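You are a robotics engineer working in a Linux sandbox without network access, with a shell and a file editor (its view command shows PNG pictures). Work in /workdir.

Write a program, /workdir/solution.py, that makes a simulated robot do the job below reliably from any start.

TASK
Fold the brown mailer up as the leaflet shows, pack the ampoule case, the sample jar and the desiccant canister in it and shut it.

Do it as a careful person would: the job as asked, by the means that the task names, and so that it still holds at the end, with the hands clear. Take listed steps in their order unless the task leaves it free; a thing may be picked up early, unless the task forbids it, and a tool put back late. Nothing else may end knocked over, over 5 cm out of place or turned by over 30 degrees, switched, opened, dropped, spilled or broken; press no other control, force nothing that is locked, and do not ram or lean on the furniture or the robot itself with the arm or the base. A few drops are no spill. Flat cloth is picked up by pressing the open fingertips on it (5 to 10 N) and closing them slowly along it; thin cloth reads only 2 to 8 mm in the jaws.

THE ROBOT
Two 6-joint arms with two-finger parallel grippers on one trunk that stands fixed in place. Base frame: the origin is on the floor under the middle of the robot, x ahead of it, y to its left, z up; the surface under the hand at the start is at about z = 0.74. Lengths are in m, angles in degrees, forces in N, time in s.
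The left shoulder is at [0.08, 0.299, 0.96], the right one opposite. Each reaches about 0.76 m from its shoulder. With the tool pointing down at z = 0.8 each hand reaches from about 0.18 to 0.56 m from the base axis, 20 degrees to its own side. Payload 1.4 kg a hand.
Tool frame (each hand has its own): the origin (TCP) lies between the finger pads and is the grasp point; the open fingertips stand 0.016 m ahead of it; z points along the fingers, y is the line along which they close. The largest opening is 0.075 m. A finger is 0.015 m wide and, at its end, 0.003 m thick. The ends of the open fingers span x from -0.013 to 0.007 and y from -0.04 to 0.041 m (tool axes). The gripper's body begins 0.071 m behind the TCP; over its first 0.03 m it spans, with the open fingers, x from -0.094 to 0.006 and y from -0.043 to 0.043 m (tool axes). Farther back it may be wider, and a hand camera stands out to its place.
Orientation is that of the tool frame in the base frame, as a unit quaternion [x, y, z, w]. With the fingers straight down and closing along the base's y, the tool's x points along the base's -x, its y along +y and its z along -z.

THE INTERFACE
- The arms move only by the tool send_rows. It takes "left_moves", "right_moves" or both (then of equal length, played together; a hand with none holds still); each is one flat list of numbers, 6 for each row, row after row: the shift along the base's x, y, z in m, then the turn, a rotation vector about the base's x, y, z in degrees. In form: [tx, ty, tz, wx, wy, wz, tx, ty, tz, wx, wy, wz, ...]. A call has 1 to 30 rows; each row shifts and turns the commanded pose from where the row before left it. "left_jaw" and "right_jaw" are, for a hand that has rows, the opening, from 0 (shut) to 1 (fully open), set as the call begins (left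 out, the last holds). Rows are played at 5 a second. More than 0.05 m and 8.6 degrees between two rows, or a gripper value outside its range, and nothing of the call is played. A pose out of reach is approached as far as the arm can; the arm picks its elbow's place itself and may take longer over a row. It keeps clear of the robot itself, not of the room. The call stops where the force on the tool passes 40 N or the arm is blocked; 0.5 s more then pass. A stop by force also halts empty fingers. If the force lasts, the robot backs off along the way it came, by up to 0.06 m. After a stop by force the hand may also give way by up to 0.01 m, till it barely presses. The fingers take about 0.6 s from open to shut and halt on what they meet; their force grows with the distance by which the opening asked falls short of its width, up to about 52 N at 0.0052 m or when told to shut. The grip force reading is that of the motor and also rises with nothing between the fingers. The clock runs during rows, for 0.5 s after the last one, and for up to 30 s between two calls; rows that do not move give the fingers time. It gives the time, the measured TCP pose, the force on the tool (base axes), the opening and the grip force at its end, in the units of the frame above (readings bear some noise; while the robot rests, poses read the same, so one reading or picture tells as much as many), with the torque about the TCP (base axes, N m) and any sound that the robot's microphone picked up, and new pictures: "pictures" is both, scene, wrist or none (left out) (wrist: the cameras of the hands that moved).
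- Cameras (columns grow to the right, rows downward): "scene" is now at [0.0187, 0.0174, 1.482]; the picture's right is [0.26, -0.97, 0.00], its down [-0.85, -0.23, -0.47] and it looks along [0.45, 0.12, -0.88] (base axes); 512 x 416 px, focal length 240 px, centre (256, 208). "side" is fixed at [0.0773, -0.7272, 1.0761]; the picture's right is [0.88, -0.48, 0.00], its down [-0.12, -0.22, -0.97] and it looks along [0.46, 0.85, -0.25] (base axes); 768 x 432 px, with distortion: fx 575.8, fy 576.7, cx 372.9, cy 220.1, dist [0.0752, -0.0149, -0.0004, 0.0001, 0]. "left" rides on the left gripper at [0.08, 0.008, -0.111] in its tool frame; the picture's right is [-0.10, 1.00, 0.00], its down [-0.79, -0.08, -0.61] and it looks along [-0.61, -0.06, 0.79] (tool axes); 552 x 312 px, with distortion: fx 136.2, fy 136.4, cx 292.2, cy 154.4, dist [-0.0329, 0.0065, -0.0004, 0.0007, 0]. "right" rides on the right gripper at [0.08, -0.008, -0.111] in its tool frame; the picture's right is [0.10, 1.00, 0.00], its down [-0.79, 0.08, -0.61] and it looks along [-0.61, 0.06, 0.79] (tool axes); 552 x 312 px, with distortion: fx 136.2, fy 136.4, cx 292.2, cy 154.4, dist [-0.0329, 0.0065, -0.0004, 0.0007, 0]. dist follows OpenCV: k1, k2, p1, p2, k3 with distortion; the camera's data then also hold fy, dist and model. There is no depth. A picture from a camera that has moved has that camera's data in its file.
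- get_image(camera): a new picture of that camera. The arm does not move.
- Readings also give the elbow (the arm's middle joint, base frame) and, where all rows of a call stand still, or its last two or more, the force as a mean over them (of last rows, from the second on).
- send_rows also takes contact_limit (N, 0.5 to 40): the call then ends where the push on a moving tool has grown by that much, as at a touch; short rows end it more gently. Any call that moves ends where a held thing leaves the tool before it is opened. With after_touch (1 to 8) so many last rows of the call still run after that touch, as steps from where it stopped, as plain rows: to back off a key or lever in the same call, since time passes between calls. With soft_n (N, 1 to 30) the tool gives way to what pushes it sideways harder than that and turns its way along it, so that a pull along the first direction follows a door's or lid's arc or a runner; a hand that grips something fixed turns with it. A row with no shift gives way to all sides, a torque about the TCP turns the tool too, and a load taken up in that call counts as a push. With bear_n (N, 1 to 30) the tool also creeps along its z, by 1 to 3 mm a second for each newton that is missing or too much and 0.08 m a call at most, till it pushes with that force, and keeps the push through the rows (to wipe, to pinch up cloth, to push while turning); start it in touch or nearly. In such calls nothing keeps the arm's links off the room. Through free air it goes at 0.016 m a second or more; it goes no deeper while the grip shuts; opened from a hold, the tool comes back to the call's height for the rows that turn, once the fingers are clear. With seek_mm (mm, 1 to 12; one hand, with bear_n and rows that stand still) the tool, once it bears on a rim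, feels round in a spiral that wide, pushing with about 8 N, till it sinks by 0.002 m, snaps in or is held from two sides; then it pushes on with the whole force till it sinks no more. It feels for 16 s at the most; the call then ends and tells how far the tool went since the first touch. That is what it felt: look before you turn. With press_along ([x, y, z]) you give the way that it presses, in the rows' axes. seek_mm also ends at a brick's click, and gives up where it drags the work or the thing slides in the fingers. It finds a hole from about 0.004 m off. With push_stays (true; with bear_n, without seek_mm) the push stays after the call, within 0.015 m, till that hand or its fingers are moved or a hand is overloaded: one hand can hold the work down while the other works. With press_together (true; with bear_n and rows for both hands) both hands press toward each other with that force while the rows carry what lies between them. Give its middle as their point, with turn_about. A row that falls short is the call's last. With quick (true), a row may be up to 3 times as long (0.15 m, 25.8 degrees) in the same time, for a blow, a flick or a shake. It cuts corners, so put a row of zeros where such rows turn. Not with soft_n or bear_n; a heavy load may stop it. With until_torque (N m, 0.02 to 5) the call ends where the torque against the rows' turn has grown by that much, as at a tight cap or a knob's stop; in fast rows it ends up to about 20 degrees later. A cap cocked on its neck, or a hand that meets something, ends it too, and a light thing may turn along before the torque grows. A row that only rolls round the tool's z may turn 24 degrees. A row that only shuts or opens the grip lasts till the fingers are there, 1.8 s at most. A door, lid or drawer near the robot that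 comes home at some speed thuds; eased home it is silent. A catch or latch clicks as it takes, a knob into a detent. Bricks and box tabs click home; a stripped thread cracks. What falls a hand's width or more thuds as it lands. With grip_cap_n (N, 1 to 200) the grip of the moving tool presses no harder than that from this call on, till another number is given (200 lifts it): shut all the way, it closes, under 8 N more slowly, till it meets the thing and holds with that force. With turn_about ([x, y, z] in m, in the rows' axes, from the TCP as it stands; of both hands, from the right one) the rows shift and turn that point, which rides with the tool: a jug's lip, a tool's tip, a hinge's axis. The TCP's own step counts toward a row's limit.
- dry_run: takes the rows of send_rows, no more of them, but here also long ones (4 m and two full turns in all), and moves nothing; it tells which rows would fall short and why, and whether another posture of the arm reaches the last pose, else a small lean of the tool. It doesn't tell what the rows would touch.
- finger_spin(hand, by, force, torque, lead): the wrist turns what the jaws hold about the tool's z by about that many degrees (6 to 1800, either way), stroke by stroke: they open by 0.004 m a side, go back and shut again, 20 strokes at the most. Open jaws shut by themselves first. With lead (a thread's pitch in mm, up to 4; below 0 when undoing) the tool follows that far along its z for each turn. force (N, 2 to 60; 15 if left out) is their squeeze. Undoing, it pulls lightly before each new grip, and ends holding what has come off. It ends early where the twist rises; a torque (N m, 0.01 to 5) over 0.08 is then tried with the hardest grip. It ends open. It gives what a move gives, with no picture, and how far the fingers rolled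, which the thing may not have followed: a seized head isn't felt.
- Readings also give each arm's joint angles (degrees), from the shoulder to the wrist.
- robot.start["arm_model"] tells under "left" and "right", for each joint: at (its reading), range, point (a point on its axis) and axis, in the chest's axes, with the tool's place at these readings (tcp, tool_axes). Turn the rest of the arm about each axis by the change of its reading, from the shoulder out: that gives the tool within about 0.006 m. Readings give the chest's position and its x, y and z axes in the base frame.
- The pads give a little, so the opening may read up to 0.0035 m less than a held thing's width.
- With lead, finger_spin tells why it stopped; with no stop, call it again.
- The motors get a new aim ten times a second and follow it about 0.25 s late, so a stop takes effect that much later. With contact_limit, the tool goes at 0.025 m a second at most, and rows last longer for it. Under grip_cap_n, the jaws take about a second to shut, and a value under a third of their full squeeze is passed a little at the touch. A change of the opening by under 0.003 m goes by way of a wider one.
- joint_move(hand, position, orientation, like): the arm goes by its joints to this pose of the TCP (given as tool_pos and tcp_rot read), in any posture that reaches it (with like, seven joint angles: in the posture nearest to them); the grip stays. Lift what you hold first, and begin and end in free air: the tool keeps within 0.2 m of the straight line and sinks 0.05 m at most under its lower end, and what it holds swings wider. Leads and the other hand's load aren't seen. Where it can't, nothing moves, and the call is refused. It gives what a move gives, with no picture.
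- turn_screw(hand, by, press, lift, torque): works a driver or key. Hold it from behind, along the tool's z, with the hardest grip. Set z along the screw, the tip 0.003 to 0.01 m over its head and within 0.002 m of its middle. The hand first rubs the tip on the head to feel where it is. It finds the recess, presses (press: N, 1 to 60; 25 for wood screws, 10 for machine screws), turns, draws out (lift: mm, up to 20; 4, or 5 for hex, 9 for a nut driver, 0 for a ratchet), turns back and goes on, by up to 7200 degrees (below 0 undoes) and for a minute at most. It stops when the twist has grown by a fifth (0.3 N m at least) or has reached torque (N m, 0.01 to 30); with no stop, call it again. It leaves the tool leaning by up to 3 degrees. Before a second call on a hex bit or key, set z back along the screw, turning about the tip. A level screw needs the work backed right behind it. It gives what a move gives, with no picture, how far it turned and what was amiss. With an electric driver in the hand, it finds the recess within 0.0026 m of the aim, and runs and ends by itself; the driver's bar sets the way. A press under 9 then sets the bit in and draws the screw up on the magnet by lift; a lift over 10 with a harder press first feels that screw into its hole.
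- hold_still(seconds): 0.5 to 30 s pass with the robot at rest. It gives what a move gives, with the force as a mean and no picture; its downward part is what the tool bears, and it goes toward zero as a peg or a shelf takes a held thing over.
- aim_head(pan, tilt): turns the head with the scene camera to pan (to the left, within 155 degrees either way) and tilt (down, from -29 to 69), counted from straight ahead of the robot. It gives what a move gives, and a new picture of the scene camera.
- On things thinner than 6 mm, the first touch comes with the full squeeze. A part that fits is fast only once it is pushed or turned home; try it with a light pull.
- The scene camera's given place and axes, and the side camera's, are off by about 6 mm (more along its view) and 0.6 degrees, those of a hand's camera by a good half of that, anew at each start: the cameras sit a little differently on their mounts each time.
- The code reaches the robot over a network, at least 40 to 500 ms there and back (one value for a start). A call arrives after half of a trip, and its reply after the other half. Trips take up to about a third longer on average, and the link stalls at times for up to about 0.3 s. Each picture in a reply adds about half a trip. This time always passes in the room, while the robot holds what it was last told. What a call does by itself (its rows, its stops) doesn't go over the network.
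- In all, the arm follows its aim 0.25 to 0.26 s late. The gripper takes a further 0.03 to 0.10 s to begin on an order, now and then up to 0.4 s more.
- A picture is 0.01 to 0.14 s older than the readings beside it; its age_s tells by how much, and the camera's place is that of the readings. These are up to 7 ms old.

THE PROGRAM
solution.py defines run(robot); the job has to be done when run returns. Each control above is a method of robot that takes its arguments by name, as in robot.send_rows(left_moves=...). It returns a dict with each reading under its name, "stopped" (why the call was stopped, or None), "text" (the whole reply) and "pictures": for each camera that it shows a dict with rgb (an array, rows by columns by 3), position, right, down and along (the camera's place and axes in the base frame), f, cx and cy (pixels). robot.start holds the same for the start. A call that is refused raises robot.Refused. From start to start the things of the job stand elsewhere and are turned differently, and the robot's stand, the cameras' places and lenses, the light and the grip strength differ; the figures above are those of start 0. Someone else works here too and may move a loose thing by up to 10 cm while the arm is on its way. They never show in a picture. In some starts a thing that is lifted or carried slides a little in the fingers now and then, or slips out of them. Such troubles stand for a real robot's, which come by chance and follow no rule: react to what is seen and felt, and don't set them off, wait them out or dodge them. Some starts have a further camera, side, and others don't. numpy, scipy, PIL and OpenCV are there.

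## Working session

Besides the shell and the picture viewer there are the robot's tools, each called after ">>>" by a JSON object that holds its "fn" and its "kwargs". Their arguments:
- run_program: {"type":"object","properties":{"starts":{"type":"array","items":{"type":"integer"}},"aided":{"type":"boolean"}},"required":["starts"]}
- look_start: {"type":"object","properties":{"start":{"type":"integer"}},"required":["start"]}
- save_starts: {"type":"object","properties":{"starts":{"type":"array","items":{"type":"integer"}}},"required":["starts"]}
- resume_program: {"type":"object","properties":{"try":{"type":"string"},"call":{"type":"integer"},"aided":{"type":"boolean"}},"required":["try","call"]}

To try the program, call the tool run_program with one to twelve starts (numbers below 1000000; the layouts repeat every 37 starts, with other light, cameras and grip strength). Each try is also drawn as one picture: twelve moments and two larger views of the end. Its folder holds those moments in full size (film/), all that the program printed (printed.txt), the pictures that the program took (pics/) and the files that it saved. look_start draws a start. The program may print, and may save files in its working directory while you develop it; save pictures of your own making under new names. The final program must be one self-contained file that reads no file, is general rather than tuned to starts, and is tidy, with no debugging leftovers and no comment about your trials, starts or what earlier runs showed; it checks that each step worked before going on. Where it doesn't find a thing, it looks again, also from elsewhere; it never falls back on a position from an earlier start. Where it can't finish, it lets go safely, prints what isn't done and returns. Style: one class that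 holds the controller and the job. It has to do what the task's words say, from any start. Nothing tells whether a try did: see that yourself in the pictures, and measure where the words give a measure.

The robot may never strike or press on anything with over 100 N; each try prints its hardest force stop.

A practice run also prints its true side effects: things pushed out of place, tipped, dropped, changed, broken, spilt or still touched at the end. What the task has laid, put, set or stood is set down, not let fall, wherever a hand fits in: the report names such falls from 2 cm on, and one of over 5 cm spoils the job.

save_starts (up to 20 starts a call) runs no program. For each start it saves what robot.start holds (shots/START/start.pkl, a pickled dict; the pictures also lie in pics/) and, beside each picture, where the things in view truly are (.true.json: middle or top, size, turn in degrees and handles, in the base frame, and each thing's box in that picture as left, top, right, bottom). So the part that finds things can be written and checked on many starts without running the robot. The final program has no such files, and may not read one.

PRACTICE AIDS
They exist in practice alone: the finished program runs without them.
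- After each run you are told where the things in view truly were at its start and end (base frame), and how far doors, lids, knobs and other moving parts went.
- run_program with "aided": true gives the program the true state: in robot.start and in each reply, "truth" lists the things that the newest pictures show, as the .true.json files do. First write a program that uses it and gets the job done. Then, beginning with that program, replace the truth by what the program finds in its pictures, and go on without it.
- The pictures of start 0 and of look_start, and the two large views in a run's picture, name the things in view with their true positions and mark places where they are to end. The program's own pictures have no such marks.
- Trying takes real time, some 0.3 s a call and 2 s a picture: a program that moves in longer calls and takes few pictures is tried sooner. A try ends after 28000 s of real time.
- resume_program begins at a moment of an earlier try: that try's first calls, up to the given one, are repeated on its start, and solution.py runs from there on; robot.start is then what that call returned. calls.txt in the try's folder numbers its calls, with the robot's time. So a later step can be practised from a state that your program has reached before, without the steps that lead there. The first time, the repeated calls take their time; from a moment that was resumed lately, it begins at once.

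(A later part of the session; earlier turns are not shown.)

```bash
cd /workdir; cat p5.py; cat p3.py; cat p2.py
```

```text
    # ------------------------------------------------------------ getting ready

    def survey(self):
        """Find the blank and the things, get to know the arms, and choose where to work."""
        self.park(HANDS)
        self.now = self.robot.aim_head(pan=0, tilt=62)
        self.search(self.shoot('scene'))
        self.inspect(cameras=['scene'], spread=14)
        self.calibrate()
        self.look_round(THINGS)
        self.inspect()
        self.map_bench([self.shoot(camera) for camera in CAMERAS])
        self.choose_places()

    def calibrate(self):
        """Learn each arm's errors by looking at its own fingers and at the blank, in several postures."""
        looks = dict.fromkeys(HANDS, 0)
        for aside, height, heading, pitch, lean, gap in 2 * POSTURES:
            x, y = np.clip(apply(self.box(), MIDDLE)[:2], (370, -20), (440, 100))
            self.fly({h: pose((x, y + aside * SIDE[h], TABLE + height), attitude(-heading * SIDE[h], pitch, -lean * SIDE[h]))
                      for h in HANDS}, 60, gap, pictures='both')
            if not self.fit_card(self.shoot('scene')):
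                self.inspect(cameras=['scene'])
            for hand in HANDS:
                picture = self.shoot(hand)
                self.fit_fingers(picture)
                looks[hand] += self.fit_card(picture)
            if min(looks.values()) >= 3:
                return
        raise RuntimeError("the hands' cameras do not make out the blank")

    def look_round(self, names):
        """Look for things all over the bench: with the head, and then with the hands from place to place."""
        self.park(HANDS, pictures='both')
        scores = {name: self.find(name, [self.shoot('scene')]) for name in names}
        for x, y, heading in OUTLOOKS:
            unsure = [name for name in names if scores[name] < SURE]
            if unsure:
                self.fly({h: pose((x, y * SIDE[h], TABLE + 200), attitude(heading * SIDE[h])) for h in HANDS}, 200, pictures='both')
                pictures = [self.shoot(camera) for camera in CAMERAS]
                scores.update({name: self.find(name, pictures, to_beat=scores[name]) for name in unsure})
        for name in names:
            if scores[name] <= LIKELY:
                raise RuntimeError(f'the {name} is nowhere to be seen')

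    def locate(self, name):
        """Find a thing again, first about where it was."""
        if self.find(name, [self.shoot(camera) for camera in CAMERAS], self.things[name]) <= LIKELY:
            self.look_round([name])

    def lack(self, chart, frames, points, wanted):
        """By how much a chart falls short of what is wanted, at the worst of these points in any of these frames."""
        return max(wanted - self.charted(chart, [apply(frame, points) for frame in frames]).min(), 0)

    def elbow_room(self, spheres):
        return (self.charted(self.room, spheres) - spheres[:, 3]).min()

    def sliding(self, goal):
        """Frames on the blank's way to a place: it is shifted first, and then turned about its middle."""
        start, end = self.box() @ pose(MIDDLE), on_table(goal) @ pose(MIDDLE)
        shift = (end - start)[:3, 3]
        between = shifted(start, shift)
        frames = [blend(start, between, t) for t in np.linspace(0, 1, int(norm(shift) / 40) + 2)]
        frames += [blend(between, end, t) for t in np.linspace(0, 1, int(norm(rotvec(end @ inv(start))) / 12) + 2)[1:]]
        return [frame @ pose(-MIDDLE) for frame in frames]

    def choose_places(self):
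        """Choose where the mailer is to lie across for its walls, and where straight for all the rest."""
        outline = CORNERS[:, :3]

        def across(place):
            frames, turn = [on_table(place)], wrap(self.x[BOX][2] - place[2])
            turning = [frames[0] @ about(MIDDLE, (0, 0, angle)) for angle in np.linspace(0, turn, 9)]
            tips = [(hand, frames[0] @ pose(*on_line(v, z, lean)))
                    for hand, v, z, lean in (('left', -130, 40, -52), ('right', 290, 15, 55))]
            arms = np.vstack([self.spheres(*tip)[:-12] for tip in tips])
            hard = sum(not self.reaches(hand, shifted(tip, (0, 0, z))) for hand, tip in tips for z in (0, 50))
            return (3 * self.lack(self.room, turning, outline, 8) + 2 * max(30 - self.elbow_room(arms), 0)
                    + 3 * self.lack(self.footing, frames, patch(-60, 60, -125, 290), 25)
                    + abs(place - (405, 95, 180)) @ (0.3, 0.1, 2) + 300 * hard)

        def straight(place):
            frames = [on_table(place)]
            return (3 * self.lack(self.room, frames, patch(-220, 220, -60, 170), 10)
                    + self.lack(self.room, frames, patch(-340, 340, -60, 130), 0)
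                    + 3 * self.lack(self.footing, frames, patch(-150, 150, -70, 60), 20)
                    + abs(place - (422, 55, -90)) @ (0.5, 0.2, 0))

        self.across = min(np.array(list(itertools.product(range(360, 446, 12), range(-40, 181, 20), range(156, 189, 8)))), key=across)
        self.straight = min(np.array([(x, y, -90) for x in range(410, 451, 6) for y in range(-35, 111, 15) if x + y / 2 > 420]),
                            key=straight)
        turning = [blend(on_table(self.across), on_table(self.straight), t) for t in np.linspace(0, 1, 9)]
        self.keep_free((self.sliding(self.across), outline), (turning, patch(-218, 218, -55, 55)),
                       (turning[:1], patch(-65, 60, -210, 390)), (turning[-1:], patch(-245, 245, -110, 110)),
                       (turning[-1:], patch(-170, 170, -200, 180)))

    def keep_free(self, *areas):
        """Chart how far each spot is from the areas that the work needs; each is some frames and points in them."""
        used, corner = np.zeros(self.room.shape, np.uint8), np.subtract(*BENCH[:2])
        for frames, points in areas:
            for frame in frames:
                spots = (apply(frame, points)[:, :2] - corner) / BENCH[2]
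                cv2.fillConvexPoly(used, cv2.convexHull(np.round(spots[:, ::-1]).astype(np.int32)), 1)
        self.spare = signed_distance(used)

    def lay_out(self):
        self.until('laying out the blank', lambda: self.is_at(self.across, 16, 5), self.slide, self.look, 7)

    def slide(self):
        """Press on the flat blank with both hands and take it toward its place, as far as they can follow it."""
        def pressing(hand, point):
            pitch = 28 * ramp(stretch(hand, point), 420, 620) - 22 * ramp(-point[0], -320, -260)
            tip = pose(point + (0, 0, CARD + 7 * abs(sind(pitch))), attitude(bearing(hand, point), pitch))
            fine = self.charted(self.footing, [point])[0] > 15 and self.reaches(hand, tip, 25) and self.reaches(hand, shifted(tip, (0, 0, 45)))
            return (tip, self.spheres(hand, tip)) if fine else None

        frames = self.sliding(self.across)
        ways = {h: [[pressing(h, apply(frame, (*spot, 0))) for frame in frames] for spot in SPOTS] for h in HANDS}
        options = []
        for left, right in itertools.product(*ways.values()):
            good = [bool(a and b) and norm((a[0] - b[0])[:3, 3]) > 150 and apart(a[1], b[1]) > 40 for a, b in zip(left, right)]
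            count = (good + [False]).index(False)
            if count > 1:
                upright = min(-tip[2, 2] for tip, _ in left[:count] + right[:count])
                abreast = min((left[i][0] - right[i][0])[1, 3] for i in (0, count - 1))
                options.append((count + upright + min(abreast, 220) / 100, count, dict(left=left, right=right)))
        if not options:
            raise RuntimeError('the blank is out of reach')
        _, count, ways = max(options, key=lambda option: option[0])
        self.drag({h: [tip for tip, _ in ways[h][:count]] for h in HANDS})

    def drag(self, tips):
        """Press with both hands and take them along together, pulling as hard as the bench's friction needs."""
        down = np.array((0, 0, -5.0))

        def pulling(a, b):
            shift = (b - a)[:3, 3] * (1, 1, 0)
            return [(blend(a, b, t), down + 3 * shift / (norm(shift) + 1)) for t in (1 / 3, 2 / 3, 1)]

        def between_tips():
            left, right = (self.tip(h)[:2, 3] for h in HANDS)
            return on_table((*(left + right) / 2, atand(*(left - right)[::-1])))

        self.fly({h: shifted(tips[h][0], (0, 0, 45)) for h in HANDS}, 70, jaw=0)
        self.move({h: [(shifted(tips[h][0], (0, 0, 8)), FREE), (tips[h][0], FREE), (tips[h][0], down)] for h in HANDS}, 15)
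        held = inv(between_tips()) @ self.box()
        self.move({h: sum(map(pulling, tips[h], tips[h][1:]), []) for h in HANDS}, rest=1, again=0)
        for _ in range(3):
            lag = {h: (tips[h][-1] - self.tip(h))[:3, 3] * (1, 1, 0) for h in HANDS}
            if max(map(norm, lag.values())) > 6:
                self.move({h: [(tips[h][-1], self.aim[h][1] + 0.13 * lag[h])] for h in HANDS}, rest=1, again=0)
        self.assume_at(between_tips() @ held)
        self.move({h: [(tips[h][-1], down), (tips[h][-1], FREE), (shifted(tips[h][-1], (0, 0, 45)), FREE)] for h in HANDS})

    # ------------------------------------------------------------ handling the things

    def grasp(self, name, place, hand, pitch, any_way=False, spare=20):
        """The cost and the pose of the best way for a hand to hold a thing that stands at a place."""
        length, width = THINGS[name][:2]
        ahead, best = bearing(hand, place), (np.inf, None)
        others = np.vstack([self.card()] + [(*p[:2], TABLE + 8, THINGS[n][0] / 2) for n, p in self.things.items() if n != name])
        for heading in place[2] + np.array((0, 180)) if length > width and not any_way else ahead + np.arange(-90, 91, 30):
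            tip = on_table((*place[:2], heading)) @ holding(pitch)
            if self.reaches(hand, tip, spare) and self.reaches(hand, hovering(tip), spare):
                spheres = self.spheres(hand, tip, width + 28)[:-12]
                room = min(apart(spheres, others) + 15, self.elbow_room(spheres))
                cost = abs(wrap(heading - ahead)) / 15 + abs(pitch - PITCH) + stretch(hand, place) / 50 + max(25 - room, 0)
                best = min(best, (cost, tip), key=lambda option: option[0])
        return best

    def packing_hand(self, name, place):
        """The hand that can take a thing from there straight into the mailer, if one can."""
        cost, hand = min((self.grasp(name, place, hand, PITCH)[0], hand) for hand in HANDS)
        return hand if np.isfinite(cost) else None

    def take(self, name, hand, pitch):
        """Look at a thing from close by, and grip it."""
        place, width = self.things[name], THINGS[name][1]
        self.park(sorted(self.adrift | {OTHER[hand]}))
        self.fly({hand: hovering(self.grasp(name, place, hand, pitch)[1])}, 110, width + 28, pictures='wrist')
        seen = self.find(name, [self.shoot(hand)], place) > LIKELY
        tip = self.grasp(name, self.things[name], hand, pitch, spare=6)[1]
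        if not seen or tip is None or norm(self.things[name][:2] - place[:2]) > 25:
            raise RuntimeError(f'the {name} is not where it was')
        place = self.things[name]
        self.move({hand: [(shifted(tip, (0, 0, 38)), FREE)]}, 15, rest=1, pictures='wrist')
        self.find(name, [self.shoot(hand)], place, SURE)
        if norm(self.things[name][:2] - place[:2]) > 12:
            raise RuntimeError(f'the {name} has moved')
        self.move({hand: [(tip, FREE)]}, 15)
        self.grip([hand], 0, 7, grip_cap_n=25)
        self.check_hold(name, hand)

    def check_hold(self, name, hand):
        if not -6 < self.gap(hand) - THINGS[name][1] < 4:
            raise RuntimeError(f'the {name} is not in the fingers')

    def set_down(self, name, hand, tip, height):
        """Carry the held thing at that height, stand it down where the pose says, and leave it."""
        self.fly({hand: shifted(tip, (0, 0, 25))}, height, again=0)
        self.check_hold(name, hand)
        self.move({hand: [(tip, FREE), (tip, np.array((0, 0, -3.0)))]}, 8, rest=2, again=0)
        self.things[name] = self.put[name] = standing(tip)
        self.move({hand: [(tip, FREE)]})
        self.grip([hand], THINGS[name][1] + 16, grip_cap_n=200)
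        self.move({hand: [(shifted(tip, (0, 0, height)), FREE), (shifted(hovering(tip), (0, 0, height - 40)), FREE)]}, 25, pictures='both')

    def is_aside(self, name):
        """Whether a thing is out of the way of the work and in easy reach, or as nearly so as it could be put."""
        place = self.things[name]
        return (self.charted(self.spare, [place])[0] > THINGS[name][0] / 2 + 6 and min(stretch(h, place) for h in HANDS) < 610
                or name in self.put and norm(place[:2] - self.put[name][:2]) < 15)

    def set_aside(self, name):
        """Move a thing to the nearest free spot, if possible one from which it can be packed."""
        place, half = self.things[name], THINGS[name][0] / 2
        spots = cells(*BENCH[:2], 16).reshape(-1, 2)
        others = np.array([p[:2] for n, p in self.things.items() if n != name])
        lacks = ((self.charted(self.spare, spots), half + 18, 1.5), (self.charted(self.room, spots), 60, 1),
                 (self.charted(self.footing, spots), half + 25, 2), (cdist(spots, others).min(1), half + 60, 1), (spots[:, 0], 305, 0.5))
        crowding = sum(weight * (wanted - values).clip(0) for values, wanted, weight in lacks)
        ways = sorted((self.grasp(name, place, h, pitch)[0], h, pitch) for h in HANDS for pitch in PITCHES)
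        for _, hand, pitch in [option for option in ways if np.isfinite(option[0])]:
            far = stretch(hand, spots)
            cost = crowding + 0.2 * (far - 490).clip(0) + 2 * (far - 590).clip(0) + norm(spots - place[:2], axis=1) / 30
            options = [(cost[i], *self.grasp(name, spots[i], hand, pitch, True)) for i in np.argsort(cost)[:25]]
            tip = min(options, key=lambda option: option[0] + option[1])[2]
            if tip is not None:
                self.take(name, hand, pitch)
                return self.set_down(name, hand, tip, 40)
        raise RuntimeError(f'the {name} cannot be reached')

    def clear_bench(self):
        for name in THINGS:
            self.until(f'setting the {name} aside', lambda: self.is_aside(name), lambda: self.set_aside(name),
                       lambda: self.locate(name), 4)
        self.look()

    def is_inside(self, name):
        return (abs(apply(inv(self.box()), (*self.things[name][:2], 0))[:2]) < (70, 40)).all()

    def stow(self, name):
        """Carry a thing low to the mailer's side, lift it over, and stand it in its place."""
        hand, (u, v) = self.packing_hand(name, self.things[name]), THINGS[name][3]
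        if not hand:
            return self.set_aside(name)
        self.take(name, hand, PITCH)
        beside, inside = (self.box() @ pose(point, rot((0, 0, 90))) @ holding(PITCH)
                          for point in ((-175 * SIDE[hand], v, 35), (u, v, CARD)))
        self.fly({hand: beside}, 40, again=0)
        self.set_down(name, hand, inside, 85)

    def pack(self):
        self.keep_free(([self.box()], patch(-170, 170, -200, 180)))
        for name in THINGS:
            self.until(f'packing the {name}', lambda: self.is_inside(name), lambda: self.stow(name),
                       lambda: self.locate(name), 5)
        self.look()

    # ------------------------------------------------------------ finding the things and the free bench

    def spot(self, picture, name, grid):
        """The best match for a thing on a grid: its score and its (x, y, yaw)."""
        length, width, height, _ = THINGS[name]
        tone, size = self.from_above(picture, grid, height), grid[1, 0, 0] - grid[0, 0, 0]
        seen = np.isfinite(tone[..., 0]).astype(np.float32)
        red, yellow, light = np.moveaxis(np.nan_to_num(tone), -1, 0)
        blue = ramp(-yellow, 0.25, 0.45)
        colour = {'ampoule case': np.maximum(blue, ramp(red - 1.5 * yellow, 0.08, 0.2) * ramp(light, -1.0, -0.7)),
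                  'desiccant canister': 1.2 * ramp(yellow, 0.42, 0.65) * ramp(red, 0.35, 0.5),
                  'sample jar': ramp(-light, 0.45, 0.8) * (1 - ramp(red, 0.2, 0.27) * ramp(yellow, 0.03, 0.1))}[name]
        ground = np.maximum((abs(red) < 0.1) & (abs(yellow) < 0.13), (red > 0.17) & (yellow > 0.08)) * (1 - colour).clip(0)
        offsets, best = cells((0, 0), (54, 54), size), (-np.inf, None, None)

        def mean(values, kernel):
            kernel = (kernel / kernel.sum()).astype(np.float32)
            return cv2.filter2D(values, -1, kernel, borderType=cv2.BORDER_CONSTANT)

        for yaw in range(0, 180, 12) if length > width else [0]:
            along, across = np.moveaxis(abs(offsets @ rot((0, 0, yaw))[:2, :2]), -1, 0)
            out = np.maximum(along - length / 2, across - width / 2) if length > width else np.hypot(along, across) - width / 2
            inside, ring = out < 0, (out > 5) & (out < 14)
            score = (mean(colour, inside) / (0.2 + 0.8 * mean(seen, inside))
                     - (mean(seen * (1 - ground) + 0.5 * colour, ring) + 0.02) / (mean(seen, ring) + 0.02))
            if length > width:
                score -= 0.5 * (1 - ramp(mean(blue, out < 3), 0.01, 0.05))
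            peak = np.unravel_index(score.argmax(), score.shape)
            best = max(best, (score[peak], peak, yaw))
        score, peak, yaw = best
        along, across = np.moveaxis((grid - grid[peak]) @ rot((0, 0, yaw))[:2, :2], -1, 0)
        window = (abs(along) < length / 2 + 5) & (abs(across) < width / 2 + 6)
        if seen[window].mean() < 0.97 or score < 0.3:
            return score - 0.1, np.r_[grid[peak], yaw]
        weights = colour[window] + 1e-9
        (xx, xy), (_, yy) = np.cov(grid[window].T, aweights=weights)
        return score, np.r_[np.average(grid[window], 0, weights), atand(2 * xy, xx - yy) / 2]

    def find(self, name, pictures, near=None, to_beat=LIKELY):
        """Look for a thing all over the bench or near a place, and note where it is if the score beats the given one."""
        grid = cells((460, 60), (340, 540), 3) if near is None else cells(near[:2], (150, 150), 1.5)
        score, place = max((self.spot(picture, name, grid) for picture in pictures), key=lambda found: found[0])
        if score > to_beat:
            self.things[name] = place
        return max(score, to_beat)

    def map_bench(self, pictures):
        """Chart how far each spot is from anything in the way, and how far inside the bench's near edge."""
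        grid = cells(*BENCH)
        tones = np.array([self.from_above(picture, grid) for picture in pictures])
        seen, green = np.isfinite(tones[..., 0]), (abs(tones[..., 0]) < 0.09) & (abs(tones[..., 1]) < 0.11) & (tones[..., 2] > -0.7)
        green = np.where(seen[0], green[0], green.any(0))
        green = cv2.morphologyEx(green.astype(np.uint8), cv2.MORPH_OPEN, np.ones((4, 4), np.uint8))
        _, labels, sizes, _ = cv2.connectedComponentsWithStats(green)
        green = np.isin(labels, 1 + np.flatnonzero(sizes[1:, 4] > 0.15 * sizes[1:, 4].max()))
        hull = cv2.approxPolyDP(cv2.convexHull(grid[green].astype(np.float32)), 12, True)[:, 0].astype(float)
        footing, beyond = np.full(green.shape, np.inf), np.zeros(green.shape, bool)
        for a, b in zip(hull, np.roll(hull, -1, 0)):
            inward = (b - a)[::-1] * (-1, 1) / norm(b - a)
            if a @ inward > 0:
                footing = np.minimum(footing, (grid - a) @ inward)
            else:
                beyond |= (grid - a) @ inward < 0
        taken = seen.any(0) & ~green & (footing > 32)
        view = self.view(pictures[0], grid)
        blank = self.paint(view, panel_frames(self.box(), self.x[CREASES])) > 0
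        taken &= cv2.dilate(blank.astype(np.uint8), np.ones((9, 9), np.uint8)) == 0
        for name, place in self.things.items():
            taken &= norm(grid - place[:2], axis=2) > THINGS[name][0] / 2 + 26
        taken = cv2.morphologyEx((taken | beyond).astype(np.uint8), cv2.MORPH_OPEN, np.ones((3, 3), np.uint8))
        self.room, self.footing = signed_distance(taken), np.minimum(footing, 1000)

    @staticmethod
    def charted(chart, points):
        """A chart's values at these points."""
        middle, half, size = BENCH
        cell = (np.asarray(points)[..., :2] - middle + half) / size
        return map_coordinates(chart, np.moveaxis(cell, -1, 0), order=1, mode='nearest')

    # ------------------------------------------------------------ fitting edges

    def twists(self, frame_of, x, parts):
        """How a frame moves with each number of the estimate."""
        out, back = np.zeros((6, len(x))), inv(frame_of(x))
        for i in np.r_[parts]:
            step = frame_of(x + 0.01 * np.eye(len(x))[i]) @ back
            out[:, i] = 100 * np.r_[step[:3, 3], step[2, 1], step[0, 2], step[1, 0]]
        return out

    @staticmethod
    def edge_motion(picture, camera, points, along, outward):
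        """Pixels of edge points, the edge's normals there, and how a twist moves them along these."""
        back = inv(camera)
        pixels, *moved = [project(picture, apply(back, points + 0.1 * d)) for d in (0, along, outward, *np.eye(3))]
        tangent, out, *shifts = 10 * (np.array(moved) - pixels)
        normal = tangent[:, ::-1] * (1, -1) / (norm(tangent, axis=1)[:, None] + 1e-9)
        normal *= np.sign((normal * out).sum(1))[:, None]
        gain = (np.array(shifts) * normal).sum(2).T
        return pixels, normal, gain, np.c_[gain, np.cross(points, gain)]

    def card_edges(self, picture, x):
        """The mailer's outline as the picture should show it."""
        camera, frames = self.camera(picture, x), panel_frames(self.box(x), x[CREASES])
        eye, panel = camera[:3, 3], EDGES[:, 0].astype(int)
        u, v, up, origin = frames[panel][:, :3].transpose(2, 0, 1)
        middle = origin + EDGES[:, 1:2] * u + EDGES[:, 2:3] * v + CARD / 2 * up
        outward = EDGES[:, 3:4] * u + EDGES[:, 4:5] * v
        hidden_cut = ((eye - middle) * outward).sum(1) < 0
        points = middle + up * (CARD / 2 * hidden_cut * np.sign(((eye - middle) * up).sum(1)))[:, None]
        pixels, normal, gain, motion = self.edge_motion(picture, camera, points, np.cross(up, outward), outward)
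        pixel = gain / ((gain * gain).sum(1)[:, None] + 1e-9)
        seen = (apply(inv(camera), points)[:, 2] > 30) & np.isfinite(sample(picture['light'], pixels))
        keep = np.flatnonzero(seen)
        behind, beside, within = (first_hit(frames, eye, middle[keep] + k * pixel[keep]) for k in (1.5, 4, -2))
        keep = keep[np.isinf(behind) & np.isinf(beside) & np.isfinite(within)]
        parts = (ARM[picture['name']] if picture['name'] in HANDS else HEAD, SHOT)
        twists = self.twists(self.box, x, BOX) - self.twists(lambda y: self.camera(picture, y), x, parts)
        jacobian = motion[keep] @ twists
        for k, (_, point, axis, _) in enumerate(list(PANELS.values())[1:], 1):
            spin = np.radians(frames[k][:3, :2] @ axis)
            twist = np.r_[np.cross(apply(frames[k], (*point, CARD / 2)), spin), spin]
            jacobian[:, CREASES.start + k - 1] = motion[keep] @ twist * CARRIED[panel[keep], k]
        return pixels[keep], normal[keep], jacobian

    def finger_edges(self, picture, x):
        """The open fingers' outline as their own camera should show it."""
        hand, half = picture['name'], self.gap(picture['name']) / 2
        z, thick, slant = FINGER.T
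        lines = []
        for s in (1, -1):
            for line, out in ((np.c_[6 + 0 * z, s * (half + thick), z], s), (np.c_[slant, s * half + 0 * z, z], -s)):
                lines += [(p, line[-1] - line[0], (0, out, 0)) for p in line]
            lines += [((5, s * (half + 0.8), 16), (0, 1, 0), (0, 0, 1))] * 4
        points, along, outward = np.array(lines, float).transpose(1, 0, 2)

        def mount(y):
            return self.mount[hand] @ nudge(y[ARM[hand]][18:])

        pixels, normal, _, motion = self.edge_motion(picture, mount(x), points + (0, -0.7, 0), along, outward)
        return pixels, normal, -motion @ self.twists(mount, x, np.r_[ARM[hand]][18:])

    @staticmethod
    def edge_offsets(image, light, pixels, normal, reach):
        """How far out along each normal the image falls most steeply; nan where no edge shows."""
        steps = np.arange(-reach.max() - 1.5, reach.max() + 1.51, 0.25)
        line = pixels[:, None] + steps[None, :, None] * normal[:, None]
        profile, steps = sample(image, line), steps[6:-6]
        fall = np.nan_to_num(profile[:, :-12] - profile[:, 12:])
        if light is not None:
            shade = sample(light, line, 0)
            fall[np.minimum(shade[:, :-12], shade[:, 12:]) < 0.4 * np.nanmedian(shade[:, 0])] = 0
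        best = (fall * np.exp(-0.5 * (steps / reach[:, None]) ** 2) * (abs(steps) <= reach[:, None])).argmax(1)
        peak = fall[np.arange(len(best)), best]
        weight = np.clip(fall - 0.6 * peak[:, None], 0, None) * (abs(np.arange(len(steps)) - best[:, None]) < 8)
        return np.where(peak > 12, (weight * steps).sum(1) / (weight.sum(1) + 1e-9), np.nan)

    def fit(self, picture, edges, image, light=None, noise=1.0):
        """Refine the estimate until the edges lie where the picture has them; gives whether enough of them do."""
        self.assume(SHOT, 0, np.array(SHOT_SPREAD) * (1 if picture['name'] in HANDS else 0.25))
        prior, x = inv(self.cov), self.x.copy()
        for share in (1, 0.7, 0.45, 0.3, 0.15, 0.05):
            pixels, normal, jacobian = edges(picture, x)
            if len(pixels) < 10:
                return False
            spread = np.sqrt(((jacobian @ self.cov) * jacobian).sum(1))
            reach = np.clip(2 + 2.5 * share * np.minimum(spread, 10), 2.5, None)
            offsets = self.edge_offsets(image, light, pixels, normal, reach)
            found = np.isfinite(offsets)
            a, b, scale = jacobian[found], offsets[found], reach[found] / 4
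            step = np.zeros(len(x))
            for width in (3, 2, 1, 1, 1):
                weight = 1 / (1 + ((b - a @ step) / (width * scale)) ** 2) / noise ** 2
                information = prior + a.T @ (a * weight[:, None])
                step = np.linalg.solve(information, a.T @ (weight * b) - prior @ (x - self.x))
            x += step
        close = (abs(b - a @ step) < 1).sum()
        self.last_fit = close, found.sum(), len(pixels)
        if close < max(15, 0.5 * found.sum()):
            return False
        self.x, self.cov = x, inv(information)
        self.cov = (self.cov + self.cov.T) / 2
        return True

    def fit_card(self, picture):
        return self.fit(picture, self.card_edges, picture['brown'], picture['light'])

    def fit_fingers(self, picture):
        return self.fit(picture, self.finger_edges, -picture['light'], noise=0.5)
```

```bash
cd /workdir; ls runs | tail -20
```

```text
063_start0
063_start23
063_start32
063_start6
064_start0
064_start12
064_start16
064_start23
064_start3
064_start32
065_start23
066_start0
066_start12
066_start16
066_start23
066_start3
066_start32
067_start32
068_start12
069_start0
```

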